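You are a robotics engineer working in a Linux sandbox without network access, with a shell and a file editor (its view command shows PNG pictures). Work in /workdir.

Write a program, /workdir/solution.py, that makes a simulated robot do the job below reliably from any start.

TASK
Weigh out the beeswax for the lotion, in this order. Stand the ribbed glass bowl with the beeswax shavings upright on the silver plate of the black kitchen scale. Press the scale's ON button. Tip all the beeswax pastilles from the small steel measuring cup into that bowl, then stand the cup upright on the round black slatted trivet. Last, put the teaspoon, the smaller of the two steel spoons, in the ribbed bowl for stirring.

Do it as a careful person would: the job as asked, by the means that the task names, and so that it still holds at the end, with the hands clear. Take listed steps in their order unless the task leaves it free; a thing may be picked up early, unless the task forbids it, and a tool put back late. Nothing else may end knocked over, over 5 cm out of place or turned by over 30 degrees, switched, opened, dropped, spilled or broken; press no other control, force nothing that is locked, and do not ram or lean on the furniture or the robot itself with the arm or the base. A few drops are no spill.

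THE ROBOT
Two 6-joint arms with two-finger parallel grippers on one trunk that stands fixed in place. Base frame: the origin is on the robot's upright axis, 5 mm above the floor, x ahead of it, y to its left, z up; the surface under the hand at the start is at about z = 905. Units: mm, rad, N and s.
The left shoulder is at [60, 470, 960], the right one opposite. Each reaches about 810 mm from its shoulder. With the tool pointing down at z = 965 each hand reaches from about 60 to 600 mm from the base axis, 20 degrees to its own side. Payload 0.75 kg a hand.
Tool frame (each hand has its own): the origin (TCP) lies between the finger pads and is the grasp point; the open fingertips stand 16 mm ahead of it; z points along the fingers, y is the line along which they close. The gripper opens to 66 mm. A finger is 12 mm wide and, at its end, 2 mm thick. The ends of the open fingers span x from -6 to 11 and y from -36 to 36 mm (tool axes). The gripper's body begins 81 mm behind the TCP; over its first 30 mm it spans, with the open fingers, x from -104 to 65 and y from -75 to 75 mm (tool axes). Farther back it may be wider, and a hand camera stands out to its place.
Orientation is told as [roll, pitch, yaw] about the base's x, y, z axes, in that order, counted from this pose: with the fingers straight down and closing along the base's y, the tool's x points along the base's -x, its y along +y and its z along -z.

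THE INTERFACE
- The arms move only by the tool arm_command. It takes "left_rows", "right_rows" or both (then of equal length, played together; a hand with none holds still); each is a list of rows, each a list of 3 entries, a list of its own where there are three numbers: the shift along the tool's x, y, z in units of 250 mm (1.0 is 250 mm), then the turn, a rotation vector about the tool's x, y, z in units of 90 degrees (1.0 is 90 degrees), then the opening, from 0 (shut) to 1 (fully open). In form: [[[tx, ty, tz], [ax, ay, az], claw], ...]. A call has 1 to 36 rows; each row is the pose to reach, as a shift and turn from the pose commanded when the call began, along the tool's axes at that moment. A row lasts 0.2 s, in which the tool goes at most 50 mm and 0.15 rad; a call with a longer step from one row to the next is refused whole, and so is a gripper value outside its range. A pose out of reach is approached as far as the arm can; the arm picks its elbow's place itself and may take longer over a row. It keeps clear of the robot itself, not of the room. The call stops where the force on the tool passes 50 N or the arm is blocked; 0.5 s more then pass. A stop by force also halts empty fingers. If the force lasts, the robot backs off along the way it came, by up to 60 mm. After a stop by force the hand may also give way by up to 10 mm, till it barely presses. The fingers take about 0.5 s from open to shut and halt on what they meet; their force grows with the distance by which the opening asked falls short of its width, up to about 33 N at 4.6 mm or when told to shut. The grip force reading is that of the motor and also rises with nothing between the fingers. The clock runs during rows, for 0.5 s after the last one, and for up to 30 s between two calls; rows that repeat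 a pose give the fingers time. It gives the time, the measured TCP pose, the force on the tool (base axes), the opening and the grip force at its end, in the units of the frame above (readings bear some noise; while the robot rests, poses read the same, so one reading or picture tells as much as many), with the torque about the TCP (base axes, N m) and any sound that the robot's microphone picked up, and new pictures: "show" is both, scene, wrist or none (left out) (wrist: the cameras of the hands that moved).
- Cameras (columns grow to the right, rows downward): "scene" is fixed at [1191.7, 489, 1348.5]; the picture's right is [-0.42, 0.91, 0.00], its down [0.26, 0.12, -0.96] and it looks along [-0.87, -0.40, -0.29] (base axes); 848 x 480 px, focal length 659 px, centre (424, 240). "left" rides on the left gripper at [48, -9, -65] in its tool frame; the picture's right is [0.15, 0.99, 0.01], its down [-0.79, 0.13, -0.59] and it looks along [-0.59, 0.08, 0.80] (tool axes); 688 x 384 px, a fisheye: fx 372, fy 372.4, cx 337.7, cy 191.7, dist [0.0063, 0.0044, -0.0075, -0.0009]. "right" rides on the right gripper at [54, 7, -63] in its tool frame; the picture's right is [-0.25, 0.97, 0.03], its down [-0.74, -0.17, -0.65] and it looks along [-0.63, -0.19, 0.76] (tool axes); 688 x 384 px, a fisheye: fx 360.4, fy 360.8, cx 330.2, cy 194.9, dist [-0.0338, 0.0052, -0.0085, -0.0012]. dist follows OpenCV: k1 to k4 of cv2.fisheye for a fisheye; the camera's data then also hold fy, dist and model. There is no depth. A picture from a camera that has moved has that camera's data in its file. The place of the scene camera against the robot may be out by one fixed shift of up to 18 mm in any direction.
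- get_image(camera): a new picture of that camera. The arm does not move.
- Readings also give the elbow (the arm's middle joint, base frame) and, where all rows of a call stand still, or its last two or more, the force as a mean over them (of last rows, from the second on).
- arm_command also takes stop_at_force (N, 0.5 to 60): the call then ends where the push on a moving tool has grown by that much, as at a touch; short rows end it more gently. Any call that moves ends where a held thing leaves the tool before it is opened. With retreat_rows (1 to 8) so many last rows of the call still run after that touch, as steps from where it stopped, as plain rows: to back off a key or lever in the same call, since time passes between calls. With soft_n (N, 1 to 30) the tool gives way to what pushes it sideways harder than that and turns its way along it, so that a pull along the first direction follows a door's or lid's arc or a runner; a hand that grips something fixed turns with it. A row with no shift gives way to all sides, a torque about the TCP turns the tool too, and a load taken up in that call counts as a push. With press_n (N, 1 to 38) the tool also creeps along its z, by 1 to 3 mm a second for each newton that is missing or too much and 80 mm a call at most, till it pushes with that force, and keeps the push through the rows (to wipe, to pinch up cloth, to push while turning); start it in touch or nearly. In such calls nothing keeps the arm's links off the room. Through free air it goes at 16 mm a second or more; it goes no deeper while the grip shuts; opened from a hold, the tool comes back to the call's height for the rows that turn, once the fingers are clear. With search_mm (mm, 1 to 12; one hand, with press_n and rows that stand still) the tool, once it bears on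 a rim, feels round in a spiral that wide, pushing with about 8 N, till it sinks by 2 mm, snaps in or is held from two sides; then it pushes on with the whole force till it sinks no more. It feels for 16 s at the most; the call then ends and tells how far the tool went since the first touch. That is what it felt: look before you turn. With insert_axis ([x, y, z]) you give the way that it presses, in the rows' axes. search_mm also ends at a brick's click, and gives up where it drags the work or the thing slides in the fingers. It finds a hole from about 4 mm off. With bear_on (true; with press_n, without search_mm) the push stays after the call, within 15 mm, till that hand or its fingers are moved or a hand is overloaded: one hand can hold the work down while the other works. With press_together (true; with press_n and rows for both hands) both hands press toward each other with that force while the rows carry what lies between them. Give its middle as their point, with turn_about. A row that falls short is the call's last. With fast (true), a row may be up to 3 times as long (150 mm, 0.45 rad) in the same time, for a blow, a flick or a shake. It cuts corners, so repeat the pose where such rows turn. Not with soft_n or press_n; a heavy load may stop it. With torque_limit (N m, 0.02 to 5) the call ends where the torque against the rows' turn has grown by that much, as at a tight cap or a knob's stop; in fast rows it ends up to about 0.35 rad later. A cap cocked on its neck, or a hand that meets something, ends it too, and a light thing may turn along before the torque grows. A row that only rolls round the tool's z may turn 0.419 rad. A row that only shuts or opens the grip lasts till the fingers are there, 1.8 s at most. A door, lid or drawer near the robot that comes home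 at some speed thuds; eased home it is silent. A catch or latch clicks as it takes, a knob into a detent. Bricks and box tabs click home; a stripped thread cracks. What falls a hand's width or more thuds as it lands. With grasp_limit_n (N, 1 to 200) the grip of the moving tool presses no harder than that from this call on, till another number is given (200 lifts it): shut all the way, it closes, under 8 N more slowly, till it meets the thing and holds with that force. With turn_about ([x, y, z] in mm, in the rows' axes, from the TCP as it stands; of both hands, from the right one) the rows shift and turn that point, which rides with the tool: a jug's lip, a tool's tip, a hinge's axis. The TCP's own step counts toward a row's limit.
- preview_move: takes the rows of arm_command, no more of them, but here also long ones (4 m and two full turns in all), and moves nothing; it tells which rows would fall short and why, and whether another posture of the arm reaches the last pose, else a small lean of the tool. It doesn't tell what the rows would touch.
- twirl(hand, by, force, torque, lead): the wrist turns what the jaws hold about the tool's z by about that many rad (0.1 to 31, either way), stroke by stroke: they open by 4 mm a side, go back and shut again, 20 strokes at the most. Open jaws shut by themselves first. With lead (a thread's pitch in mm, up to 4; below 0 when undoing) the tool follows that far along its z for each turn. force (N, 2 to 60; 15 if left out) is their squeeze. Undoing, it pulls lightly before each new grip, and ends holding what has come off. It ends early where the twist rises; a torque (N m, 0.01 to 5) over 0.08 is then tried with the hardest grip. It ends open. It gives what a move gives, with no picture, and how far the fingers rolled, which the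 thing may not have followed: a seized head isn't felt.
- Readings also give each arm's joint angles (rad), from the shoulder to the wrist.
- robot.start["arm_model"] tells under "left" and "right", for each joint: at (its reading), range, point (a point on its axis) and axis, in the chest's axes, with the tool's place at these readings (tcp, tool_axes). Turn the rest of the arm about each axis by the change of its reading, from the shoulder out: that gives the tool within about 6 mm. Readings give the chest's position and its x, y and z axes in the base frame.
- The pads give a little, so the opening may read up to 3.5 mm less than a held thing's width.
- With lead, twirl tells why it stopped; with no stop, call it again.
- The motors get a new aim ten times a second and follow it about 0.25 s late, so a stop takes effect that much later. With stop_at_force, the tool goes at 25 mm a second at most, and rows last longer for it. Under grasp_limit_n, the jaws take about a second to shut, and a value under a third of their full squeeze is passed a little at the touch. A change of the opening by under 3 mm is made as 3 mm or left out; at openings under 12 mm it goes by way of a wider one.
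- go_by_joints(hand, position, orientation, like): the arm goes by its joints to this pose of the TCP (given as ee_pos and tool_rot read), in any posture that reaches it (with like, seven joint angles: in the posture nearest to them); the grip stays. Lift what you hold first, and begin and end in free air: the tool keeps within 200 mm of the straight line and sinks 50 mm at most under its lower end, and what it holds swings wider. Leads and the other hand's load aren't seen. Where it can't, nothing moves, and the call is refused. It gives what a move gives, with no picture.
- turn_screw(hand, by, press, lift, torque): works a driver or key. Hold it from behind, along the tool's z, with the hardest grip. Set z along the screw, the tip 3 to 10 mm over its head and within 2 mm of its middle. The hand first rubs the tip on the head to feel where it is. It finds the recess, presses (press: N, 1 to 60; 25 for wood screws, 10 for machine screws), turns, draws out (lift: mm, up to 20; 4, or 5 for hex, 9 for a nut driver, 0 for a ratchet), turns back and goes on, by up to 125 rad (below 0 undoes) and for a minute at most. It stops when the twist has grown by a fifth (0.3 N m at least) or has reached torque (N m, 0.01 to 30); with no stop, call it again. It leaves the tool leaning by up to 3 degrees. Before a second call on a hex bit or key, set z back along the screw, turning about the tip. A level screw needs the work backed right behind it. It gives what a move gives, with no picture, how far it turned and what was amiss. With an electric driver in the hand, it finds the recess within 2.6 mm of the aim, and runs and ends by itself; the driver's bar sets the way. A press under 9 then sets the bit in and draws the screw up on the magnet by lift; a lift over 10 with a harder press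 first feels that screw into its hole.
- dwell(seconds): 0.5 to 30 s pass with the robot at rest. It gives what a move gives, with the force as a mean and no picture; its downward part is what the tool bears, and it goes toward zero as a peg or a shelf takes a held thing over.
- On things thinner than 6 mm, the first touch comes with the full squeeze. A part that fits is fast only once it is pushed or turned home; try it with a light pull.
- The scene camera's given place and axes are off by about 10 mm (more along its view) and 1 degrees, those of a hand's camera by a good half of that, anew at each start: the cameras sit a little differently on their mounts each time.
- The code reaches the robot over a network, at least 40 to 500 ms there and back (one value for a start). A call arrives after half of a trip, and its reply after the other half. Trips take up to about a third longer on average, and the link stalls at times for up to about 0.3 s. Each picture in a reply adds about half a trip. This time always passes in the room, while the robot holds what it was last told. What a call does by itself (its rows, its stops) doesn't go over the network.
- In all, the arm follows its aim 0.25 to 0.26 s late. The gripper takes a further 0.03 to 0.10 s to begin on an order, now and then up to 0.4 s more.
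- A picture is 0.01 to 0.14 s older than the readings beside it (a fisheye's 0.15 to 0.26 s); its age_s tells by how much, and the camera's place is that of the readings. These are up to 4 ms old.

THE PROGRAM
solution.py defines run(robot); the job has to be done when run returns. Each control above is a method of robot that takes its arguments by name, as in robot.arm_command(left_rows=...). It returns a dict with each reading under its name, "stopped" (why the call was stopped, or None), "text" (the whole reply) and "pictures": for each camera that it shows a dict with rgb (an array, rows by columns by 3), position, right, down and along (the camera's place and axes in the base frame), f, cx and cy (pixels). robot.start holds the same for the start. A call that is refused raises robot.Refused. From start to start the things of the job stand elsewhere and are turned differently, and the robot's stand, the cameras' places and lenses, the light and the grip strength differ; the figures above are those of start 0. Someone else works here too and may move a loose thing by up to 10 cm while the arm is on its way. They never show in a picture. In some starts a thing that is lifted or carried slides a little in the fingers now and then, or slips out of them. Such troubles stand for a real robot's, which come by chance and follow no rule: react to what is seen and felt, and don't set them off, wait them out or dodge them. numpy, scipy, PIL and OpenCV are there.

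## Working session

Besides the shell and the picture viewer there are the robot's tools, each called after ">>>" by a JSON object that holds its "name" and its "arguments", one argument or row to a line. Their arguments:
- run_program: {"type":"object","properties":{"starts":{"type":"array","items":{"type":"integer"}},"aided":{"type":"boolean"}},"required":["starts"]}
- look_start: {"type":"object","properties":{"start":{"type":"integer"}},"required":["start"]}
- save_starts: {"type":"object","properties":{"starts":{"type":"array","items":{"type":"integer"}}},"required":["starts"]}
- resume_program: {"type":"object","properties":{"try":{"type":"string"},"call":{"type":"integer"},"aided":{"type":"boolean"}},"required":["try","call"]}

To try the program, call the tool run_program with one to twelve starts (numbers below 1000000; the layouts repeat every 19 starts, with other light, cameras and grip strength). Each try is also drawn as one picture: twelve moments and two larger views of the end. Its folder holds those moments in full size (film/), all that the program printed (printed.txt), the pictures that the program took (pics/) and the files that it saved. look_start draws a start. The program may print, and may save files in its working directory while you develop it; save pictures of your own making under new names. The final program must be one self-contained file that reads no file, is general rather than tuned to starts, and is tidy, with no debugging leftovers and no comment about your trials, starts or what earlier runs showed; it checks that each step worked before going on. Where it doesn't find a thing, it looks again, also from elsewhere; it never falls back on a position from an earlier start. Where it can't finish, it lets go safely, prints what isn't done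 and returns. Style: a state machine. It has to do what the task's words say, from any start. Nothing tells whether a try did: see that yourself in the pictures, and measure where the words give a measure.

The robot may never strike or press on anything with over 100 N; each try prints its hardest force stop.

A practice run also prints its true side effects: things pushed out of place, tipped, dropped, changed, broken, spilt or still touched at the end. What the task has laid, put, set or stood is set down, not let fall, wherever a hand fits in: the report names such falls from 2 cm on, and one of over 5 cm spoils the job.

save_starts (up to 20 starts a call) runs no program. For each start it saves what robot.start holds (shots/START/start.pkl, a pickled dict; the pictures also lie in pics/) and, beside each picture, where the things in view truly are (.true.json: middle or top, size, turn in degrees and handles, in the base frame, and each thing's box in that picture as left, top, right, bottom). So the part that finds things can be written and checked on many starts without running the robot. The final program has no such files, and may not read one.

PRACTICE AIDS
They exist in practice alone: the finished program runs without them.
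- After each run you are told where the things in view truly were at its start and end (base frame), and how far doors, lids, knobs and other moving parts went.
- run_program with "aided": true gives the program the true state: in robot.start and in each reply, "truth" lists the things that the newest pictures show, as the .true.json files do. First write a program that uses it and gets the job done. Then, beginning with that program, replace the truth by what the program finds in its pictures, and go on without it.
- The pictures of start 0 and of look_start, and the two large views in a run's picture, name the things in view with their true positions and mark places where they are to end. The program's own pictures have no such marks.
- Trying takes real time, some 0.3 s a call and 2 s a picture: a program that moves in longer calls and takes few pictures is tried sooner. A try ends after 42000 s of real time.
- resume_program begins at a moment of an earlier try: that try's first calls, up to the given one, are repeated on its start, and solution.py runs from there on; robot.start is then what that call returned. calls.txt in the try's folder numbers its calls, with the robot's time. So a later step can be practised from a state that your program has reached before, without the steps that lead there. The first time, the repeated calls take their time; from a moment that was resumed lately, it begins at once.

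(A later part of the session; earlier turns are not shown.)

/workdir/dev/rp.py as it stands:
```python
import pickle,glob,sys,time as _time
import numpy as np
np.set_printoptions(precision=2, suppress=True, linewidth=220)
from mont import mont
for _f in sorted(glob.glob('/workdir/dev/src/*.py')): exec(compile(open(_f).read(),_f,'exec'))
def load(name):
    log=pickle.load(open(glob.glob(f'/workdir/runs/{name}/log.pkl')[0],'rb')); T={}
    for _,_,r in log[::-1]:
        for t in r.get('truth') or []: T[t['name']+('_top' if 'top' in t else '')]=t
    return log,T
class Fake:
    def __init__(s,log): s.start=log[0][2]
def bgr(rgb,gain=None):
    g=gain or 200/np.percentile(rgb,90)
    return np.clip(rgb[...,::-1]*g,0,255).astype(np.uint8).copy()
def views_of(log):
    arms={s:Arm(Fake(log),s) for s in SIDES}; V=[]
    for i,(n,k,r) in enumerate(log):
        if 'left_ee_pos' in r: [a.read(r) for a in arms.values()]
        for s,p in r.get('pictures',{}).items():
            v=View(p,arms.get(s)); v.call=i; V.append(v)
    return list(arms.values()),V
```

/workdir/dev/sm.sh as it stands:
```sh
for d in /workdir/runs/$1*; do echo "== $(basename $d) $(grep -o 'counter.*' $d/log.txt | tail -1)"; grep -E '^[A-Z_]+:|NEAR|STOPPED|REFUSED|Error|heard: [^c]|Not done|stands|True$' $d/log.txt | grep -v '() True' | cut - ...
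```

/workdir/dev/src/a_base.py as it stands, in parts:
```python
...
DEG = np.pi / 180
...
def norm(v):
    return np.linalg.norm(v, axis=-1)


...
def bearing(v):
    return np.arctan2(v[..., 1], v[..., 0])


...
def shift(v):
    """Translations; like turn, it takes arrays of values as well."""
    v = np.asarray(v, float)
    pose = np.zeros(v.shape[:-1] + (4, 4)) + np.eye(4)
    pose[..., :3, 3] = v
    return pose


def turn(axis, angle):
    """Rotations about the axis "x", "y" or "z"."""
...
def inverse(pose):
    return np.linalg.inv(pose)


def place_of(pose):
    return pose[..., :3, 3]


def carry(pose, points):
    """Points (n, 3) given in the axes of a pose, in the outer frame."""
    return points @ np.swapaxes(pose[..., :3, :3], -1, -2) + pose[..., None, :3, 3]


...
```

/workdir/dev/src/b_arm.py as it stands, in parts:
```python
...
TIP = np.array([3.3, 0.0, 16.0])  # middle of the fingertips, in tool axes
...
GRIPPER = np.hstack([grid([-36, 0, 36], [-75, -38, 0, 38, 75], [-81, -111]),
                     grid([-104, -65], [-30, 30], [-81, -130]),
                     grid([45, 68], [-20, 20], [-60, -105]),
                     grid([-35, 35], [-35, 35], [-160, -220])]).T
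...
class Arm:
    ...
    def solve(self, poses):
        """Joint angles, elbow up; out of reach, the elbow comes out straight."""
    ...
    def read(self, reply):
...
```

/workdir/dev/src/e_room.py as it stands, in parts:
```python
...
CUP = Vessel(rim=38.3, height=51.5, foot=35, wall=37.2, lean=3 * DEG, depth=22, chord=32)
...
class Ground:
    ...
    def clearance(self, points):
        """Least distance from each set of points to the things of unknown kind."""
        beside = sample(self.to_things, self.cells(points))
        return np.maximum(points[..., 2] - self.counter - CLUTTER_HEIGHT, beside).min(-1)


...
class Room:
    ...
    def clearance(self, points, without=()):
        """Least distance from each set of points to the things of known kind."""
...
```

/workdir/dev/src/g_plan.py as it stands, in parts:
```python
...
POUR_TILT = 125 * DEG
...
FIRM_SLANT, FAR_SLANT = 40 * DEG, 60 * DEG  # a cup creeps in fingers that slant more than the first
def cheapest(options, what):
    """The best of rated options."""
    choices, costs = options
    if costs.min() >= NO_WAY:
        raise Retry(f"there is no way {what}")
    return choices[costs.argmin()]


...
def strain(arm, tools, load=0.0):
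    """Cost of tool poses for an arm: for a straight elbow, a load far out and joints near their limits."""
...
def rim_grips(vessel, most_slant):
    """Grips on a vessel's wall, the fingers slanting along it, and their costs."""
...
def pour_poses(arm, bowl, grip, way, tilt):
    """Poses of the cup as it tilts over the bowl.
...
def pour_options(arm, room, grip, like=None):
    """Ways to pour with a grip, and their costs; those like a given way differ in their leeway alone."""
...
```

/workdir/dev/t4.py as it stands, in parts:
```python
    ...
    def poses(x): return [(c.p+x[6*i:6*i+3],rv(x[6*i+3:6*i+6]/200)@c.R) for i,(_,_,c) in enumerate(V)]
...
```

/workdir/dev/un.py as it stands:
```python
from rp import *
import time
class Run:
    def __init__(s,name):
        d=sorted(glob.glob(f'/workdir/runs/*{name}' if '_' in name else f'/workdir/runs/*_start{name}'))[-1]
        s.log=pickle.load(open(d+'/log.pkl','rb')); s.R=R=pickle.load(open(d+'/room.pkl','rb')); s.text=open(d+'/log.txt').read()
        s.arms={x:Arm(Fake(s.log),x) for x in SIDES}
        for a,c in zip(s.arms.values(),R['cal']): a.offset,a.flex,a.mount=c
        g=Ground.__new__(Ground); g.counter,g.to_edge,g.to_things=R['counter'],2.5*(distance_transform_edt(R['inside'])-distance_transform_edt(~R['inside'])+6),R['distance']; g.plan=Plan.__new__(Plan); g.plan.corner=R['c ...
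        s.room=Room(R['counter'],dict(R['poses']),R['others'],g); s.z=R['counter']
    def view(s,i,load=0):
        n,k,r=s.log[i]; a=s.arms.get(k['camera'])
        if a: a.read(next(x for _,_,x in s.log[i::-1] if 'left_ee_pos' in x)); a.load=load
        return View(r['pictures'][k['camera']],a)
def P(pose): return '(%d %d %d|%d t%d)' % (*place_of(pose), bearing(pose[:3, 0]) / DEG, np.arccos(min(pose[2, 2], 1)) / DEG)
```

>>> {"name": "run_program", "arguments": {
  "starts": [56,76,1001,50000,999999,123,777]
}}

```text
start 56: the program ran to its end; ended at 455 s after 225 calls; force stops 0; side effects: none; picture: runs/025_start56/film.png
truly, at the start (base frame, mm): ribbed glass bowl middle [531.0, -173.0, 950.0], turned -91.0 degrees; scale plate top [466.0, -14.0, 925.0], turned -93.0 degrees; scale power button middle [394.0, 37.0, 925.0], slid to -0.0 (shut 0.0, open 2.0); measuring cup middle [651.0, 131.0, 931.0], turned 78.0 degrees; trivet top [419.0, 241.0, 923.0], turned 5.0 degrees; teaspoon middle [335.0, -239.0, 912.0], turned 84.0 degrees; tea tree bottle cap middle [486.0, -390.0, 966.0], turned -114.0 degrees; pot holder middle [438.0, 451.0, 911.0], turned -97.0 degrees; lavender bottle cap middle [464.0, -335.0, 966.0], turned -73.0 degrees; tea tree oil bottle middle [486.0, -390.0, 937.0], turned -114.0 degrees; spoon middle [393.0, -644.0, 914.0], turned 54.0 degrees; lavender oil bottle middle [464.0, -335.0, 937.0], turned -73.0 degrees; coconut oil bowl middle [422.0, -254.0, 940.0], turned -91.0 degrees; coconut oil lump middle [434.0, -279.0, 917.0]; coconut oil lump middle [445.0, -264.0, 918.0]; coconut oil lump middle [412.0, -241.0, 918.0]
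truly, at the end (base frame, mm): ribbed glass bowl middle [467.0, -13.0, 970.0], turned -61.0 degrees; scale plate top [466.0, -14.0, 925.0], turned -93.0 degrees; scale power button middle [394.0, 37.0, 925.0], slid to -0.0 (shut 0.0, open 2.0); measuring cup middle [573.0, 150.0, 931.0], turned 67.0 degrees; teaspoon middle [335.0, -239.0, 912.0], turned 84.0 degrees; tea tree bottle cap middle [486.0, -390.0, 966.0], turned -114.0 degrees; lavender bottle cap middle [464.0, -335.0, 966.0], turned -73.0 degrees; pot holder middle [438.0, 451.0, 911.0], turned -97.0 degrees; tea tree oil bottle middle [486.0, -390.0, 937.0], turned -114.0 degrees; lavender oil bottle middle [464.0, -335.0, 937.0], turned -73.0 degrees; spoon middle [393.0, -644.0, 914.0], turned 54.0 degrees; coconut oil bowl middle [422.0, -254.0, 940.0], turned -91.0 degrees; coconut oil lump middle [434.0, -279.0, 917.0]; coconut oil lump middle [445.0, -264.0, 918.0]; coconut oil lump middle [412.0, -241.0, 918.0]; trivet middle [419.0, 241.0, 914.0], turned 5.0 degrees
truly, parts that move: scale power button slides from 0 (shut) to 2 (open) mm: -0 at the start, -0 to 1.5 on the way, -0 at the end; hot plate dial turns from 0 (shut) to 165 (open) degrees: 0 at the start, 0 to 0 on the way, 0 at the end; scale tare button slides from 0 (shut) to 2 (open) mm: -0 at the start, -0 to -0 on the way, -0 at the end; timer dial turns from 0 (shut) to 355 (open) degrees: 0 at the start, 0 to 0 on the way, 0 at the end
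Not done: tipping all the pastilles into the bowl; standing the cup on the trivet; putting the teaspoon in the bowl
cpu 94

start 76: the program ran to its end; ended at 759 s after 328 calls; force stops 0; side effects: none; picture: runs/025_start76/film.png
truly, at the start (base frame, mm): ribbed glass bowl middle [513.0, -118.0, 950.0], turned -86.0 degrees; scale plate top [456.0, 38.0, 924.0], turned -101.0 degrees; scale power button middle [393.0, 98.0, 924.0], slid to -0.0 (shut 0.0, open 2.0); measuring cup middle [672.0, 136.0, 931.0], turned 80.0 degrees; trivet top [379.0, 246.0, 923.0], turned 101.0 degrees; teaspoon middle [367.0, -95.0, 912.0], turned 10.0 degrees; pot holder middle [382.0, 483.0, 911.0], turned -111.0 degrees; spoon middle [423.0, -598.0, 914.0], turned 110.0 degrees; tea tree bottle cap middle [463.0, -327.0, 965.0], turned -95.0 degrees; lavender bottle cap middle [462.0, -286.0, 965.0], turned -67.0 degrees; trivet middle [379.0, 246.0, 914.0], turned 101.0 degrees; lavender oil bottle middle [462.0, -286.0, 936.0], turned -67.0 degrees; hot plate dial middle [577.0, 376.0, 972.0], turned to 0.0 degrees (shut 0.0, open 165.0); timer dial middle [540.0, -640.0, 952.0], turned to 0.0 degrees (shut 0.0, open 355.0); coconut oil bowl middle [412.0, -209.0, 939.0], turned -86.0 degrees; coconut oil lump middle [436.0, -217.0, 917.0]
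truly, at the end (base frame, mm): ribbed glass bowl middle [457.0, 37.0, 969.0], turned -57.0 degrees; scale plate top [456.0, 38.0, 924.0], turned -101.0 degrees; scale power button middle [393.0, 98.0, 924.0], slid to -0.0 (shut 0.0, open 2.0); measuring cup middle [351.0, 275.0, 949.0], turned 135.0 degrees; trivet top [379.0, 245.0, 923.0], turned 101.0 degrees; teaspoon middle [466.0, 53.0, 980.0], turned -107.0 degrees; pot holder middle [382.0, 483.0, 911.0], turned -111.0 degrees; tea tree bottle cap middle [463.0, -327.0, 965.0], turned -95.0 degrees; spoon middle [423.0, -598.0, 914.0], turned 110.0 degrees; lavender bottle cap middle [462.0, -286.0, 965.0], turned -67.0 degrees; tea tree oil bottle middle [463.0, -327.0, 936.0], turned -95.0 degrees; lavender oil bottle middle [462.0, -286.0, 936.0], turned -67.0 degrees; trivet middle [379.0, 245.0, 914.0], turned 101.0 degrees; hot plate dial middle [577.0, 376.0, 972.0], turned to 0.0 degrees (shut 0.0, open 165.0); timer dial middle [540.0, -640.0, 952.0], turned to 0.0 degrees (shut 0.0, open 355.0); coconut oil bowl middle [412.0, -209.0, 939.0], turned -86.0 degrees
truly, parts that move: scale power button slides from 0 (shut) to 2 (open) mm: -0 at the start, -0 to 1.5 on the way, -0 at the end; hot plate dial turns from 0 (shut) to 165 (open) degrees: 0 at the start, 0 to 0 on the way, 0 at the end; timer dial turns from 0 (shut) to 355 (open) degrees: 0 at the start, 0 to 0 on the way, 0 at the end; scale tare button slides from 0 (shut) to 2 (open) mm: -0 at the start, -0 to -0 on the way, -0 at the end; top island chest drawer slides from 0 (shut) to 475 (open) mm: 0 at the start, 0 to 0 on the way, 0 at the end
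The job is done.
cpu 112

start 1001: the program ran to its end; ended at 498 s after 267 calls; force stops 0; side effects: none; picture: runs/025_start1001/film.png
truly, at the start (base frame, mm): ribbed glass bowl middle [493.0, -45.0, 956.0], turned -84.0 degrees; scale plate top [418.0, 134.0, 931.0], turned -95.0 degrees; scale power button middle [348.0, 187.0, 931.0], slid to -0.0 (shut 0.0, open 2.0); measuring cup middle [625.0, 305.0, 937.0], turned 31.0 degrees; trivet top [349.0, 387.0, 929.0], turned 16.0 degrees; teaspoon middle [346.0, -19.0, 918.0], turned -156.0 degrees; trivet middle [349.0, 387.0, 920.0], turned 16.0 degrees; spoon middle [408.0, -537.0, 920.0], turned 78.0 degrees; pot holder middle [325.0, 622.0, 917.0], turned -98.0 degrees; tea tree bottle cap middle [470.0, -296.0, 972.0], turned -81.0 degrees; hot plate dial middle [547.0, 450.0, 979.0], turned to 0.0 degrees (shut 0.0, open 165.0); lavender bottle cap middle [425.0, -242.0, 972.0], turned -88.0 degrees; timer dial middle [532.0, -566.0, 959.0], turned to 0.0 degrees (shut 0.0, open 355.0); tea tree oil bottle middle [470.0, -296.0, 943.0], turned -81.0 degrees; lavender oil bottle middle [425.0, -242.0, 943.0], turned -88.0 degrees; kitchen timer middle [532.0, -566.0, 928.0], turned -99.0 degrees
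truly, at the end (base frame, mm): ribbed glass bowl middle [416.0, 134.0, 976.0], turned -91.0 degrees; scale power button middle [348.0, 187.0, 931.0], slid to -0.0 (shut 0.0, open 2.0); measuring cup middle [377.0, 355.0, 955.0], turned -47.0 degrees; trivet top [349.0, 387.0, 929.0], turned 16.0 degrees; teaspoon middle [427.0, 149.0, 985.0], turned -130.0 degrees; trivet middle [349.0, 387.0, 920.0], turned 16.0 degrees; spoon middle [408.0, -537.0, 920.0], turned 78.0 degrees; pot holder middle [325.0, 622.0, 917.0], turned -98.0 degrees; hot plate dial middle [547.0, 450.0, 979.0], turned to 0.0 degrees (shut 0.0, open 165.0); tea tree bottle cap middle [470.0, -296.0, 972.0], turned -81.0 degrees; timer dial middle [532.0, -566.0, 959.0], turned to 0.0 degrees (shut 0.0, open 355.0); lavender bottle cap middle [425.0, -242.0, 972.0], turned -88.0 degrees; tea tree oil bottle middle [470.0, -296.0, 943.0], turned -81.0 degrees; kitchen timer middle [532.0, -566.0, 928.0], turned -99.0 degrees; lavender oil bottle middle [425.0, -242.0, 943.0], turned -88.0 degrees; lotion jar lid middle [612.0, -468.0, 958.0], turned -113.0 degrees
truly, parts that move: scale power button slides from 0 (shut) to 2 (open) mm: -0 at the start, -0 to 1.5 on the way, -0 at the end; hot plate dial turns from 0 (shut) to 165 (open) degrees: 0 at the start, 0 to 0 on the way, 0 at the end; timer dial turns from 0 (shut) to 355 (open) degrees: 0 at the start, 0 to 0 on the way, 0 at the end; scale tare button slides from 0 (shut) to 2 (open) mm: -0 at the start, -0 to -0 on the way, -0 at the end
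The job is done.
cpu 101

start 50000: the program ran to its end; ended at 527 s after 284 calls; force stops 0; side effects: none; picture: runs/025_start50000/film.png
truly, at the start (base frame, mm): ribbed glass bowl middle [497.0, -34.0, 952.0], turned -84.0 degrees; scale plate top [422.0, 121.0, 926.0], turned -74.0 degrees; scale power button middle [338.0, 146.0, 926.0], slid to -0.0 (shut 0.0, open 2.0); measuring cup middle [619.0, 203.0, 933.0], turned 59.0 degrees; trivet top [332.0, 353.0, 925.0], turned -109.0 degrees; teaspoon middle [352.0, -27.0, 914.0], turned 19.0 degrees; pot holder middle [335.0, 563.0, 913.0], turned -91.0 degrees; trivet middle [332.0, 353.0, 916.0], turned -109.0 degrees; spoon middle [408.0, -524.0, 915.0], turned 84.0 degrees; tea tree bottle cap middle [417.0, -259.0, 967.0], turned -94.0 degrees; hot plate dial middle [548.0, 462.0, 974.0], turned to 0.0 degrees (shut 0.0, open 165.0); timer dial middle [538.0, -555.0, 954.0], turned to 0.0 degrees (shut 0.0, open 355.0); tea tree oil bottle middle [417.0, -259.0, 938.0], turned -94.0 degrees; kitchen timer middle [538.0, -555.0, 924.0], turned -99.0 degrees; lavender bottle cap middle [457.0, -216.0, 967.0], turned -46.0 degrees; lavender oil bottle middle [457.0, -216.0, 938.0], turned -46.0 degrees
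truly, at the end (base frame, mm): ribbed glass bowl middle [423.0, 115.0, 971.0], turned -88.0 degrees; scale power button middle [339.0, 145.0, 926.0], slid to -0.0 (shut 0.0, open 2.0); measuring cup middle [293.0, 361.0, 951.0], turned 151.0 degrees; trivet top [332.0, 353.0, 925.0], turned -109.0 degrees; teaspoon middle [406.0, 123.0, 980.0], turned -37.0 degrees; pot holder middle [335.0, 563.0, 913.0], turned -91.0 degrees; trivet middle [332.0, 353.0, 916.0], turned -109.0 degrees; spoon middle [408.0, -524.0, 915.0], turned 84.0 degrees; tea tree bottle cap middle [417.0, -259.0, 967.0], turned -94.0 degrees; hot plate dial middle [548.0, 462.0, 974.0], turned to 0.0 degrees (shut 0.0, open 165.0); timer dial middle [538.0, -555.0, 954.0], turned to 0.0 degrees (shut 0.0, open 355.0); tea tree oil bottle middle [417.0, -259.0, 938.0], turned -94.0 degrees; kitchen timer middle [538.0, -555.0, 924.0], turned -99.0 degrees; lavender bottle cap middle [457.0, -216.0, 967.0], turned -46.0 degrees; lavender oil bottle middle [457.0, -216.0, 938.0], turned -46.0 degrees; lotion jar lid middle [621.0, -457.0, 954.0], turned -126.0 degrees
truly, parts that move: scale power button slides from 0 (shut) to 2 (open) mm: -0 at the start, -0 to 1.5 on the way, -0 at the end; hot plate dial turns from 0 (shut) to 165 (open) degrees: 0 at the start, 0 to 0 on the way, 0 at the end; timer dial turns from 0 (shut) to 355 (open) degrees: 0 at the start, 0 to 0 on the way, 0 at the end; scale tare button slides from 0 (shut) to 2 (open) mm: -0 at the start, -0 to -0 on the way, -0 at the end
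The job is done.
cpu 97

start 999999: the program ran to its end; ended at 495 s after 268 calls; force stops 0; side effects: none; picture: runs/025_start999999/film.png
truly, at the start (base frame, mm): ribbed glass bowl middle [620.0, 224.0, 956.0], turned 80.0 degrees; scale plate top [429.0, 374.0, 931.0], turned -92.0 degrees; scale power button middle [356.0, 423.0, 930.0], slid to -0.0 (shut 0.0, open 2.0); measuring cup middle [626.0, 509.0, 937.0], turned -168.0 degrees; trivet top [367.0, 616.0, 929.0], turned 61.0 degrees; teaspoon middle [321.0, 194.0, 917.0], turned -157.0 degrees; scale tare button middle [353.0, 329.0, 930.0], slid to -0.0 (shut 0.0, open 2.0); kitchen scale middle [407.0, 374.0, 921.0], turned -92.0 degrees; trivet middle [367.0, 616.0, 920.0], turned 61.0 degrees; tea towel middle [447.0, -564.0, 914.0], its own corners [[341.0, -736.0, 912.0], [346.0, -734.0, 914.0], [345.0, -727.0, 915.0], [344.0, -723.0, 917.0]], 26% lying open; timer dial middle [504.0, -338.0, 959.0], turned to 0.0 degrees (shut 0.0, open 355.0); spoon middle [396.0, -293.0, 920.0], turned 68.0 degrees; kitchen timer middle [504.0, -338.0, 928.0], turned -102.0 degrees; hot plate dial middle [567.0, 677.0, 979.0], turned to 0.0 degrees (shut 0.0, open 165.0); silicone spatula middle [604.0, -573.0, 917.0], turned 93.0 degrees; lotion jar lid middle [639.0, -326.0, 958.0], turned -47.0 degrees
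truly, at the end (base frame, mm): ribbed glass bowl middle [427.0, 370.0, 975.0], turned 79.0 degrees; scale power button middle [356.0, 423.0, 930.0], slid to -0.0 (shut 0.0, open 2.0); measuring cup middle [336.0, 594.0, 955.0], turned -149.0 degrees; trivet top [367.0, 616.0, 929.0], turned 61.0 degrees; teaspoon middle [443.0, 362.0, 984.0], turned 159.0 degrees; scale tare button middle [353.0, 329.0, 930.0], slid to -0.0 (shut 0.0, open 2.0); kitchen scale middle [407.0, 374.0, 921.0], turned -92.0 degrees; trivet middle [367.0, 616.0, 920.0], turned 61.0 degrees; tea towel middle [447.0, -564.0, 914.0], its own corners [[341.0, -736.0, 912.0], [346.0, -734.0, 914.0], [345.0, -727.0, 915.0], [344.0, -723.0, 917.0]], 26% lying open; timer dial middle [504.0, -338.0, 959.0], turned to 0.0 degrees (shut 0.0, open 355.0); kitchen timer middle [504.0, -338.0, 928.0], turned -102.0 degrees; spoon middle [396.0, -293.0, 920.0], turned 68.0 degrees; hot plate dial middle [567.0, 677.0, 979.0], turned to 0.0 degrees (shut 0.0, open 165.0); silicone spatula middle [604.0, -573.0, 917.0], turned 93.0 degrees; lotion jar lid middle [639.0, -326.0, 958.0], turned -47.0 degrees; left beater middle [720.0, -414.0, 1060.0], turned to 0.0 degrees (shut 0.0, open 360.0)
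truly, parts that move: scale power button slides from 0 (shut) to 2 (open) mm: -0 at the start, -0 to 1.5 on the way, -0 at the end; scale tare button slides from 0 (shut) to 2 (open) mm: -0 at the start, -0 to -0 on the way, -0 at the end; timer dial turns from 0 (shut) to 355 (open) degrees: 0 at the start, 0 to 0 on the way, 0 at the end; hot plate dial turns from 0 (shut) to 165 (open) degrees: 0 at the start, 0 to 0 on the way, 0 at the end; left beater turns from 0 (shut) to 360 (open) degrees: 0 at the start, 0 to 0 on the way, 0 at the end; right beater turns from 0 (shut) to 360 (open) degrees: -0 at the start, -0 to -0 on the way, -0 at the end; top island chest drawer slides from 0 (shut) to 475 (open) mm: 0 at the start, 0 to 0 on the way, 0 at the end
The job is done.
cpu 99

start 123: the program ran to its end; ended at 551 s after 307 calls; force stops 0; side effects: none; picture: runs/025_start123/film.png
truly, at the start (base frame, mm): ribbed glass bowl middle [535.0, -215.0, 961.0], turned -89.0 degrees; scale plate top [468.0, -21.0, 936.0], turned -86.0 degrees; scale power button middle [391.0, 20.0, 936.0], slid to -0.0 (shut 0.0, open 2.0); measuring cup middle [651.0, 33.0, 942.0], turned -124.0 degrees; trivet top [433.0, 177.0, 934.0], turned -86.0 degrees; teaspoon middle [391.0, -189.0, 923.0], turned 15.0 degrees; lavender bottle cap middle [435.0, -396.0, 977.0], turned -82.0 degrees; tea tree bottle cap middle [494.0, -455.0, 977.0], turned -61.0 degrees; lavender oil bottle middle [435.0, -396.0, 948.0], turned -82.0 degrees; pot holder middle [423.0, 468.0, 922.0], turned -66.0 degrees; tea tree oil bottle middle [494.0, -455.0, 948.0], turned -61.0 degrees; coconut oil bowl middle [429.0, -299.0, 951.0], turned -89.0 degrees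; coconut oil lump middle [418.0, -286.0, 929.0]; spoon middle [407.0, -693.0, 925.0], turned 53.0 degrees; shea butter bowl middle [568.0, -362.0, 951.0], turned -79.0 degrees; shea butter lump middle [583.0, -380.0, 928.0]
truly, at the end (base frame, mm): ribbed glass bowl middle [469.0, -18.0, 981.0], turned -60.0 degrees; scale plate top [469.0, -22.0, 936.0], turned -86.0 degrees; scale power button middle [391.0, 19.0, 936.0], slid to -0.0 (shut 0.0, open 2.0); measuring cup middle [448.0, 136.0, 960.0], turned -70.0 degrees; trivet top [433.0, 177.0, 934.0], turned -86.0 degrees; teaspoon middle [485.0, -10.0, 991.0], turned -145.0 degrees; lavender bottle cap middle [435.0, -396.0, 977.0], turned -82.0 degrees; tea tree bottle cap middle [494.0, -455.0, 977.0], turned -61.0 degrees; lavender oil bottle middle [435.0, -396.0, 948.0], turned -82.0 degrees; pot holder middle [423.0, 468.0, 922.0], turned -66.0 degrees; tea tree oil bottle middle [494.0, -455.0, 948.0], turned -61.0 degrees; coconut oil bowl middle [429.0, -299.0, 951.0], turned -89.0 degrees; coconut oil lump middle [414.0, -318.0, 927.0]; coconut oil lump middle [441.0, -324.0, 928.0]; coconut oil lump middle [418.0, -286.0, 929.0]; coconut oil lump middle [452.0, -308.0, 929.0]
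truly, parts that move: scale power button slides from 0 (shut) to 2 (open) mm: -0 at the start, -0 to 1.5 on the way, -0 at the end; hot plate dial turns from 0 (shut) to 165 (open) degrees: 0 at the start, 0 to 0 on the way, 0 at the end; scale tare button slides from 0 (shut) to 2 (open) mm: -0 at the start, -0 to -0 on the way, -0 at the end; timer dial turns from 0 (shut) to 355 (open) degrees: 0 at the start, 0 to 0 on the way, 0 at the end; top island chest drawer slides from 0 (shut) to 475 (open) mm: 0 at the start, 0 to 0 on the way, 0 at the end
The job is done.
cpu 105

start 777: the program ran to its end; ended at 501 s after 255 calls; force stops 0; side effects: none; picture: runs/025_start777/film.png
truly, at the start (base frame, mm): ribbed glass bowl middle [427.0, -677.0, 961.0], turned -96.0 degrees; scale plate top [392.0, -245.0, 936.0], turned -102.0 degrees; scale power button middle [329.0, -184.0, 936.0], slid to -0.0 (shut 0.0, open 2.0); measuring cup middle [561.0, -487.0, 942.0], turned -126.0 degrees; trivet top [356.0, -474.0, 934.0], turned 130.0 degrees; teaspoon middle [281.0, -630.0, 923.0], turned -6.0 degrees; trivet middle [356.0, -474.0, 925.0], turned 130.0 degrees; scale tare button middle [310.0, -276.0, 936.0], slid to -0.0 (shut 0.0, open 2.0); kitchen scale middle [370.0, -241.0, 926.0], turned -102.0 degrees; coconut oil bowl middle [311.0, -748.0, 951.0], turned -96.0 degrees; coconut oil lump middle [332.0, -760.0, 929.0]; coconut oil lump middle [293.0, -765.0, 927.0]; coconut oil lump middle [320.0, -774.0, 928.0]; lavender bottle cap middle [304.0, -839.0, 977.0], turned -52.0 degrees; lavender oil bottle middle [304.0, -839.0, 948.0], turned -52.0 degrees; hot plate dial middle [582.0, -204.0, 984.0], turned to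 0.0 degrees (shut 0.0, open 165.0)
truly, at the end (base frame, mm): ribbed glass bowl middle [394.0, -249.0, 981.0], turned -95.0 degrees; scale plate top [392.0, -245.0, 936.0], turned -102.0 degrees; scale power button middle [329.0, -184.0, 936.0], slid to -0.0 (shut 0.0, open 2.0); measuring cup middle [316.0, -464.0, 960.0], turned 161.0 degrees; trivet top [356.0, -474.0, 934.0], turned 130.0 degrees; teaspoon middle [397.0, -267.0, 989.0], turned 102.0 degrees; trivet middle [356.0, -474.0, 925.0], turned 130.0 degrees; scale tare button middle [310.0, -276.0, 936.0], slid to -0.0 (shut 0.0, open 2.0); kitchen scale middle [370.0, -241.0, 926.0], turned -102.0 degrees; coconut oil bowl middle [311.0, -748.0, 951.0], turned -96.0 degrees; coconut oil lump middle [302.0, -734.0, 929.0]; coconut oil lump middle [332.0, -760.0, 929.0]; coconut oil lump middle [293.0, -765.0, 927.0]; coconut oil lump middle [320.0, -774.0, 928.0]; hot plate dial middle [582.0, -204.0, 984.0], turned to 0.0 degrees (shut 0.0, open 165.0); lavender bottle cap middle [304.0, -839.0, 977.0], turned -52.0 degrees
truly, parts that move: scale power button slides from 0 (shut) to 2 (open) mm: -0 at the start, -0 to 1.5 on the way, -0 at the end; scale tare button slides from 0 (shut) to 2 (open) mm: -0 at the start, -0 to -0 on the way, -0 at the end; hot plate dial turns from 0 (shut) to 165 (open) degrees: 0 at the start, 0 to 0 on the way, 0 at the end; top island chest drawer slides from 0 (shut) to 475 (open) mm: 0 at the start, 0 to 0 on the way, 0 at the end; left island cupboard door turns from 0 (shut) to 108 (open) degrees: 0 at the start, 0 to 0 on the way, 0 at the end
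The job is done.
cpu 100
```

```bash
cd /workdir && sh dev/sm.sh 025
```

```text
== 025_start1001 counter 911.8 misfit 0.36 cross 8/60
bowl left/37 c0.3 k111;u 0.39 [1 1 0];[0 -0 1];cup left/20 c0.0 k37;u 0.61 [-2 2 3];pourway tip 101 lee 24 (was 36) c3.0;[0 -2 0];teaspoon left/12 c0.6 k157;u 0.54 [-5 -3 2];spoon score 0.58;[3 2 1];[0 -2 0];
== 025_start123 counter 916.1 misfit 0.32 cross 9/48
bowl right/24 c0.0 k97;u 0.63 [-1 -1 1];[2 5 1];cup left/50 c2.5 k28;u 0.48 [0 2 3];cup left/35 c0.4 k23;u 0.57 [-2 2 3];pourway tip 163 lee 36 (was 36) c4.6;[1 -2 0];teaspoon right/10 c0.3 k114;u 0.68 [1 0 -1];spoon score 0.63;[3 4 0];[0 -1 -0];
== 025_start50000 counter 902.5 misfit 0.40 cross 8/56
TAKE_TEASPOON: the teaspoon is not where it was
249   NEAR run/lay_teaspoon/travel hand-bowl 8 (14,50)
bowl left/37 c0.3 k104;u 0.39 [1 -1 1];[2 -1 1];cup left/35 c0.4 k42;u 0.63 [-1 1 2];pourway tip 118 lee 4 (was 12) c1.0;[1 -12 -0];teaspoon left/16 c0.2 k27;u 0.08 [1 2 -1];teaspoon left/31 c2.8 k26;u 0.34 [1 -1 -0];spoon score 0.58;[3 -4 1];[-2 -13 -0];
== 025_start56 counter 904.0 misfit 0.33 cross 11/60
POUR: there is no way to pour
POUR: there is no way to pour
POUR: there is no way to pour
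POUR: there is no way to pour
POUR: there is no way to pour
POUR: there is no way to pour
Not done: tipping all the pastilles into the bowl; standing the cup on the trivet; putting the teaspoon in the bowl
bowl right/24 c0.0 k99;u 0.61 [-0 -1 1];[4 1 1];cup left/45 c1.7 k52;u 0.53 [0 0 -1];cup left/35 c0.3 k75;u 0.61 [-1 1 -1];pourway tip 165 lee 16 (was 36) c3008.2;
== 025_start76 counter 907.0 misfit 0.38 cross 5/54
TAKE_TEASPOON: the fingers missed the teaspoon
bowl right/33 c0.1 k100;u 0.53 [-1 -2 1];[4 -1 1];cup left/50 c1.4 k51;u 0.50 [-1 2 -0];cup left/35 c0.3 k50;u 0.56 [-1 1 -0];pourway tip 131 lee 32 (was 36) c4.2;[-0 1 -0];teaspoon left/22 c1.9 k157;u 0.63 [-0 -0 -3];teaspoon right/12 c0.8 k110;u 0.71 [-1 -1 -2];spoon score 0.64;[4 -1 1];[1 -2 -0];
== 025_start777 counter 916.1 misfit 0.42 cross 0/29
92   NEAR convey/line/follow held-plain bowl 14 (17,19)
bowl right/14 c0.0 k95;u 0.66 [-2 4 1];[5 -3 1];cup right/20 c0.0 k58;u 0.52 [-2 1 2];pourway tip -98 lee 28 (was 24) c2.7;[1 -5 0];teaspoon right/0 c0.2 k141;u 0.70 [1 0 -0];spoon score 0.53;[6 -5 0];[-2 -4 0];
== 025_start999999 counter 911.7 misfit 0.33 cross 5/59
235   NEAR run/lay_teaspoon/travel held-plain bowl 12 (19,206)
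bowl left/20 c0.0 k92;u 0.65 [-3 3 1];[2 -3 1];cup left/35 c0.2 k69;u 0.53 [1 -2 1];pourway tip 97 lee 20 (was 24) c1.3;[3 -1 -0];teaspoon left/10 c0.5 k165;u 0.62 [-1 0 -1];spoon score 0.71;[2 -3 0];[4 -1 0];
```

```bash
cd /workdir && cut -c1-140 runs/025_start56/log.txt | awk '($1+0>140) || /^[A-Z]/' | head -32; echo; cut -c1-140 runs/025_start76/log.txt | awk '($1+0>240 && $1+0<310)' | grep -v "see bowl"; cat dev/r4.py | head -20
```

```text
144   see cup l1 0.54(649 84 904|77 t0) 0.54(648 84 904|77 t0) 0.29(642 111 921|82 t0)
150   is_under cup True 0.53 [ 0.  0. -1.]
158   held cup gap 2.8 (651 69 927|71 t24) turned [-18.  17.  -3.] 
165   held cup gap 2.8 (570 105 918|75 t5) turned [-18.  18.  -5.] 
176   release cup seen (573 102 902|76 t5) first (562 117 902|80 t19)
181   see cup l1 0.65(568 105 904|69 t0) 0.65(569 105 904|70 t0) 0.47(565 109 921|68 t0)
184   see bowl l1 0.58(474 -18 923|0 t0) 0.57(474 -18 923|24 t0) 0.36(473 -19 904|23 t0)
185   grasp cup left slant 35 cost 0.3 clutter 75
189   see cup l1 0.59(568 106 904|70 t0) 0.57(568 106 904|179 t0) 0.34(563 115 921|70 t0)
194   is_under cup True 0.61 [-1.  1. -1.]
200   held cup gap 3.3 (564 104 919|70 t7) turned [-5.  7.  0.] 
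200 TAKE_CUP -> POUR t=None cpu=92
207   held cup gap 2.9 (410 24 1042|121 t3) turned [-6.  9. -0.] 
208   has_moved ('bowl',) False
209   pourway tip 165 lee 16 (was 36) c3008.2
POUR: there is no way to pour
POUR: there is no way to pour
POUR: there is no way to pour
POUR: there is no way to pour
POUR: there is no way to pour
POUR: there is no way to pour
214   held cup gap 2.8 (566 105 921|68 t9) turned [-6. 12. -2.] 
222   release cup seen (566 101 903|69 t6) first (565 110 902|70 t7)
Not done: tipping all the pastilles into the bowl; standing the cup on the trivet; putting the teaspoon in the bowl

244   see teaspoon r1 0.61(368 -95 906|10 t0) 0.61(368 -95 906|10 t0) 0.45(385 -46 906|-58 t0)
249   grasp teaspoon left slant 22 cost 1.9 clutter 157
253   see teaspoon l1 0.59(366 -96 907|9 t0) 0.59(366 -96 907|9 t0) 0.38(369 -228 907|64 t0)
259   is_under teaspoon True 0.63 [-0. -0. -3.]
271   see teaspoon r1 0.59(367 -96 907|10 t0) 0.59(367 -96 907|10 t0) 0.45(385 -47 906|-60 t0)
275   grasp teaspoon right slant 12 cost 0.8 clutter 110
278   see teaspoon r1 0.60(368 -97 907|9 t0) 0.60(368 -97 907|9 t0) 0.42(385 -46 906|-61 t0)
284   is_under teaspoon True 0.71 [-1. -1. -2.]
292   held teaspoon gap 5.5 (362 -101 924|9 t0) turned [ 0. -1. -0.] 
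292 TAKE_TEASPOON -> LAY_TEASPOON t=None cpu=105
296   held teaspoon gap 5.5 (460 47 1053|-110 t27) turned [ 0. -1. -0.] KEPT
297   has_moved ('bowl',) False
from un import *
import re
def rowT(x): return twist(np.array(x[0])*250,np.array(x[1])*np.pi/2)
def pours(r):
    L=r.text.splitlines(); cup=None
    for j,l in enumerate(L):
        m=re.match(r'(\d+) +see cup [lr]1 [\d.]+\((-?\d+) (-?\d+) (\d+)\|(-?\d+)',l)
        if m: cup=shift([float(m[k]) for k in (2,3,4)])@turn('z',float(m[5])*DEG)
        m=re.match(r'(\d+) +see bowl [lr]1 [\d.]+\((-?\d+) (-?\d+) (\d+)\|(-?\d+)',l)
        if m: bowl=shift([float(m[k]) for k in (2,3,4)])
        m=re.match(r'(\d+) TAKE_CUP -> POUR',l)
        if m:
            i=int(m[1]); arm=r.arms[r.log[i][1]['camera']]; arm.load=0; arm.read(r.log[i-3][2]); g=inverse(cup)@arm.pose
        m=re.match(r'(\d+) POUR -> (STAND|TAKE_E)',l)
        if m: yield int(m[1]),arm,g,bowl
if __name__=='__main__':
  for d in sorted(glob.glob('/workdir/runs/%s*/room.pkl'%sys.argv[1])):
    r=Run(d.split('/')[-2])
    for i,arm,g,bowl in pours(r):
        a=i
```

```bash
cd /workdir/dev && cat > r10.py <<'E'
from un import *
import re
def cupgrips(r):
    for l in r.text.splitlines():
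        m=re.match(r'(\d+) +see (cup|bowl) [lr]1 [\d.]+\((-?\d+) (-?\d+) (\d+)\|(-?\d+)',l)
        if m: r.room.poses[m[2]]=shift([float(m[k])+.5 for k in (3,4,5)])@turn('z',float(m[6])*DEG)
        m=re.match(r'(\d+) +is_under cup True',l)
        if m: new=True
        m=re.match(r'(\d+) +held cup gap ([\d.]+) .*turned \[(.*)\]',l)
        if m:
            i=int(m[1]); arm=r.arms[r.log[i][1]['camera']]
            if new:
                arm.load=0; arm.read(r.log[i-3][2]); g=inverse(r.room.poses['cup'])@arm.pose; G=rim_grips(CUP,FAR_SLANT)[0]
                g=G[(norm(place_of(G-g))+100*norm((G-g)[:,:3,:3].reshape(-1,9))).argmin()]
            rv=np.array(m[3].split(),float)*DEG
            yield i,arm,g,rv,float(m[2]),new; new=False
if __name__=='__main__':
  for d in sorted(glob.glob('/workdir/runs/02[1-5]*/room.pkl')):
    r=Run(d.split('/')[-2]); out=d.split('/')[-2][9:]
    for i,arm,g,rv,gap,new in cupgrips(r):
        F=turn('z',bearing(place_of(g@shift(TIP))))[:3,:3]; z=g[:3,2]@F; s=np.sign(z[1]); v=rv@F*[s,1,s]/DEG
        out+=(' || s%d:'%(np.arccos(-z[2])/DEG) if new else '')+' (%d %d %d)'%tuple(v.round())
    print(out)
E
python3 r10.py; grep -n "def rotvec_between" -A4 src/a_base.py
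```

```text
23 || s40: (-6 -1 9) (20 -4 -2) (24 -1 -9) (24 -2 -6)
24 || s50: (25 -6 -5) (27 -6 -5) || s35: (19 -4 -4) (19 -7 -4) (19 -6 -5) (21 -6 -4)
27 || s35: (0 0 1) (7 -1 1) (19 -3 -4) || s50: (8 -2 6) (8 -2 3) (9 -2 0)
28 || s50: (25 -4 -5) (28 -6 -5) || s35: (1 -2 2) (4 0 6) (9 -3 2) (10 -2 -3)
30 || s35: (11 1 1) (12 2 3) (11 0 2) (10 0 3)
31 || s35: (5 2 8) (6 5 5) (6 4 2) (6 3 -2)
32 || s20: (-1 -3 1) (6 -3 -2) (6 -3 -1) (5 -3 -2)
23 || s40: (-5 -1 3) (11 -3 3) (17 -1 -6) (20 -2 -11)
33 || s55: (6 3 8) (5 0 7) || s35: (3 1 7) (1 1 9) (3 1 5) (2 2 2)
38 || s50: (5 -7 -9) (2 -8 -11) || s35: (-7 -5 1) (-7 -6 2) (-7 -7 1) (-8 -6 -4)
39 || s50: (-3 1 8) (-2 0 3) || s35: (4 1 2) (2 2 7) (1 3 5) (2 2 4)
40 || s50: (5 2 2) (5 2 7) || s35: (5 0 11) (3 0 7) (4 1 4) (7 -1 0)
41 || s45: (-4 3 6) (-4 3 6) || s35: (5 4 7) (5 4 4) (5 4 4) (8 4 0)
43 || s50: (0 -9 -13) (0 -10 -19) || s35: (1 3 2) (5 3 5) (6 3 7) (3 3 -1)
44 || s60: (13 4 5) (16 1 9) || s35: (1 1 2) (0 -1 7) (0 -1 5) (0 -1 0)
45 || s35: (6 0 2) (12 -2 -3) (23 -4 -1) (22 -5 -2)
46 || s35: (3 4 6) (3 4 4) (4 3 6) || s50: (3 4 -1) (2 4 0) (15 4 -1)
47 || s50: (4 1 13) (3 1 9) || s35: (0 -1 5) (11 -3 0) (11 -3 1) (14 -2 -4) (14 -2 -3)
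48 || s35: (-1 -1 2) (-1 -1 1) (-2 -2 1) (-3 -1 5)
49 || s35: (9 2 -5) (10 3 -5) (10 2 -3) (10 2 1)
50 || s35: (1 0 4) (1 0 5) (1 0 4) (1 1 8)
42 || s40: (-2 0 6) (3 -1 7) (2 -1 5) (4 -1 2)
51 || s20: (0 -2 1) (1 -1 5) (6 -2 1) (5 -1 -2)
52 || s55: (-11 -4 -16) (-11 -4 -13) || s35: (14 0 -4) (14 -1 -2) (15 0 -3) (15 -1 0)
53 || s35: (2 3 -1) (0 4 0) (2 3 0) (2 3 -1)
54 || s35: (3 0 3) (0 -2 5) (2 -1 1) (1 -1 0)
55 || s20: (3 3 -5) (3 -1 -2) (5 0 2) (5 0 2)
56 || s50: (17 -4 1) (17 -4 -1)
1001 || s20: (2 1 -1) (0 1 2) (1 1 -1) (0 1 -5)
123 || s50: (-2 3 7) (-4 4 9) || s35: (5 4 1) (4 3 -1) (5 4 -1) (6 4 0)
50000 || s35: (-8 -3 1) (-7 -4 -6) (-8 -3 -2) (-7 -4 -7)
56 || s45: (25 -3 -3) (25 -4 -5) || s35: (9 1 0) (11 1 0) (13 -1 -2)
76 || s50: (20 -3 -2) (21 -2 -6) || s35: (2 -1 7) (4 0 6) (2 -1 8) (4 0 5)
777 || s20: (1 0 1) (2 1 -1) (3 0 -1) (3 0 -6)
999999 || s35: (2 -1 9) (3 -1 6) (4 0 1) (2 -2 3)
96:def rotvec_between(a, b):
97-    return Rotation.from_matrix(a[:3, :3].T @ b[:3, :3]).as_rotvec()
98-
99-
100-def between(a, b, fractions):
```

```bash
cd /workdir/dev && cat > r11.py <<'E'
from r10 import *
r=Run('025_start56'); room=r.room
for i,arm,g,rv,gap,new in cupgrips(r):
    if i==200: break
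print(P(room.poses['cup']),P(room.poses['bowl']),'grip az',bearing(place_of(g@shift(TIP)))/DEG)
w=cheapest(pour_options(arm,room,g),''); print(w[:2]/DEG,w[2])
for cr in (0,11,20):
    g2=g@shift(TIP)@turn('y',cr*DEG)@shift(-TIP); print('slant',np.arccos(-g2[2,2])/DEG)
    cups=pour_poses(arm,room.poses['bowl'],g2,w,np.linspace(0,POUR_TILT,8)); T=cups@g2
    print(strain(arm,T,.1).round(1)); print(arm.solve(T).T[2:]); print(room.clearance(carry(T,GRIPPER),['cup']).round(), T[[0,3,5,7],:3,2].round(2).tolist())
    W,c=pour_options(arm,room,g2); k=np.argsort(c)[:3]; print((W[k]/[DEG,DEG,1]).round().tolist(),c[k])
print(arm.low,arm.high)
E
python3 r11.py
```

```text
(568 106 904|70 t0) (474 -17 923|0 t0) grip az 120.4120990300068
[-75.59  45.  ] 36.0
slant 35.11198463768073
[0.  0.1 0.2 0.3 0.2 0.1 0.3 0.8]
[[ 1.06  1.02  0.97  0.95  0.97  1.06  1.13  1.2 ]
 [ 0.28 -0.07 -0.43 -0.78 -1.14 -1.49 -1.8  -2.09]
 [ 1.15  1.13  1.12  1.12  1.13  1.18  1.28  1.38]
 [-0.4  -0.34 -0.26 -0.19 -0.1   0.02  0.07  0.08]]
[100. 106. 115.  96.  72.  41.  31.  26.] [[0.47, -0.33, -0.82], [-0.02, -0.82, -0.57], [-0.18, -0.98, -0.11], [-0.11, -0.91, 0.39]]
[[-76.0, 45.0, 36.0], [-76.0, 45.0, 24.0], [-60.0, 30.0, 36.0]] [4.2  4.62 7.14]
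slant 24.175757822573786
[3003.5 3004.8 3007.5 3011.5 3007.9 3003.6    2.1    1.7]
[[ 0.6   0.51  0.37  0.2   0.35  0.59  0.73  0.84]
 [ 0.18 -0.14 -0.48 -0.8  -1.12 -1.45 -1.77 -2.07]
 [ 1.54  1.56  1.58  1.58  1.47  1.42  1.45  1.51]
 [-0.3  -0.31 -0.35 -0.41 -0.34 -0.19 -0.1  -0.05]]
[105. 123. 126. 105.  76.  39.  28.  22.] [[0.34, -0.22, -0.91], [-0.2, -0.77, -0.61], [-0.36, -0.93, -0.1], [-0.28, -0.85, 0.45]]
[[-60.0, 45.0, 36.0], [-60.0, 45.0, 12.0], [-44.0, 45.0, 0.0]] [   9.18 1002.4  2003.23]
slant 15.290304132341102
[3011.5 3011.5 3011.5 3011.5 3011.5 3012.  4013.  4014.6]
[[ 0.2   0.2   0.2   0.2   0.2   0.2   0.2   0.2 ]
 [ 0.14 -0.21 -0.54 -0.87 -1.18 -1.49 -1.79 -2.08]
 [ 1.88  1.85  1.79  1.72  1.65  1.59  1.55  1.52]
 [-0.25 -0.32 -0.37 -0.39 -0.39 -0.36 -0.35 -0.32]]
[118. 136. 134. 110.  79.  37.  25.  19.] [[0.23, -0.13, -0.96], [-0.34, -0.7, -0.63], [-0.5, -0.86, -0.09], [-0.41, -0.77, 0.49]]
[[-92.0, 60.0, 0.0], [-92.0, 75.0, 0.0], [-76.0, 60.0, 0.0]] [3011.6  3011.79 3011.93]
[-3.05 -1.82  0.5  -3.05  0.15 -3.05] [3.05 1.22 3.11 3.05 2.2  3.05]
```

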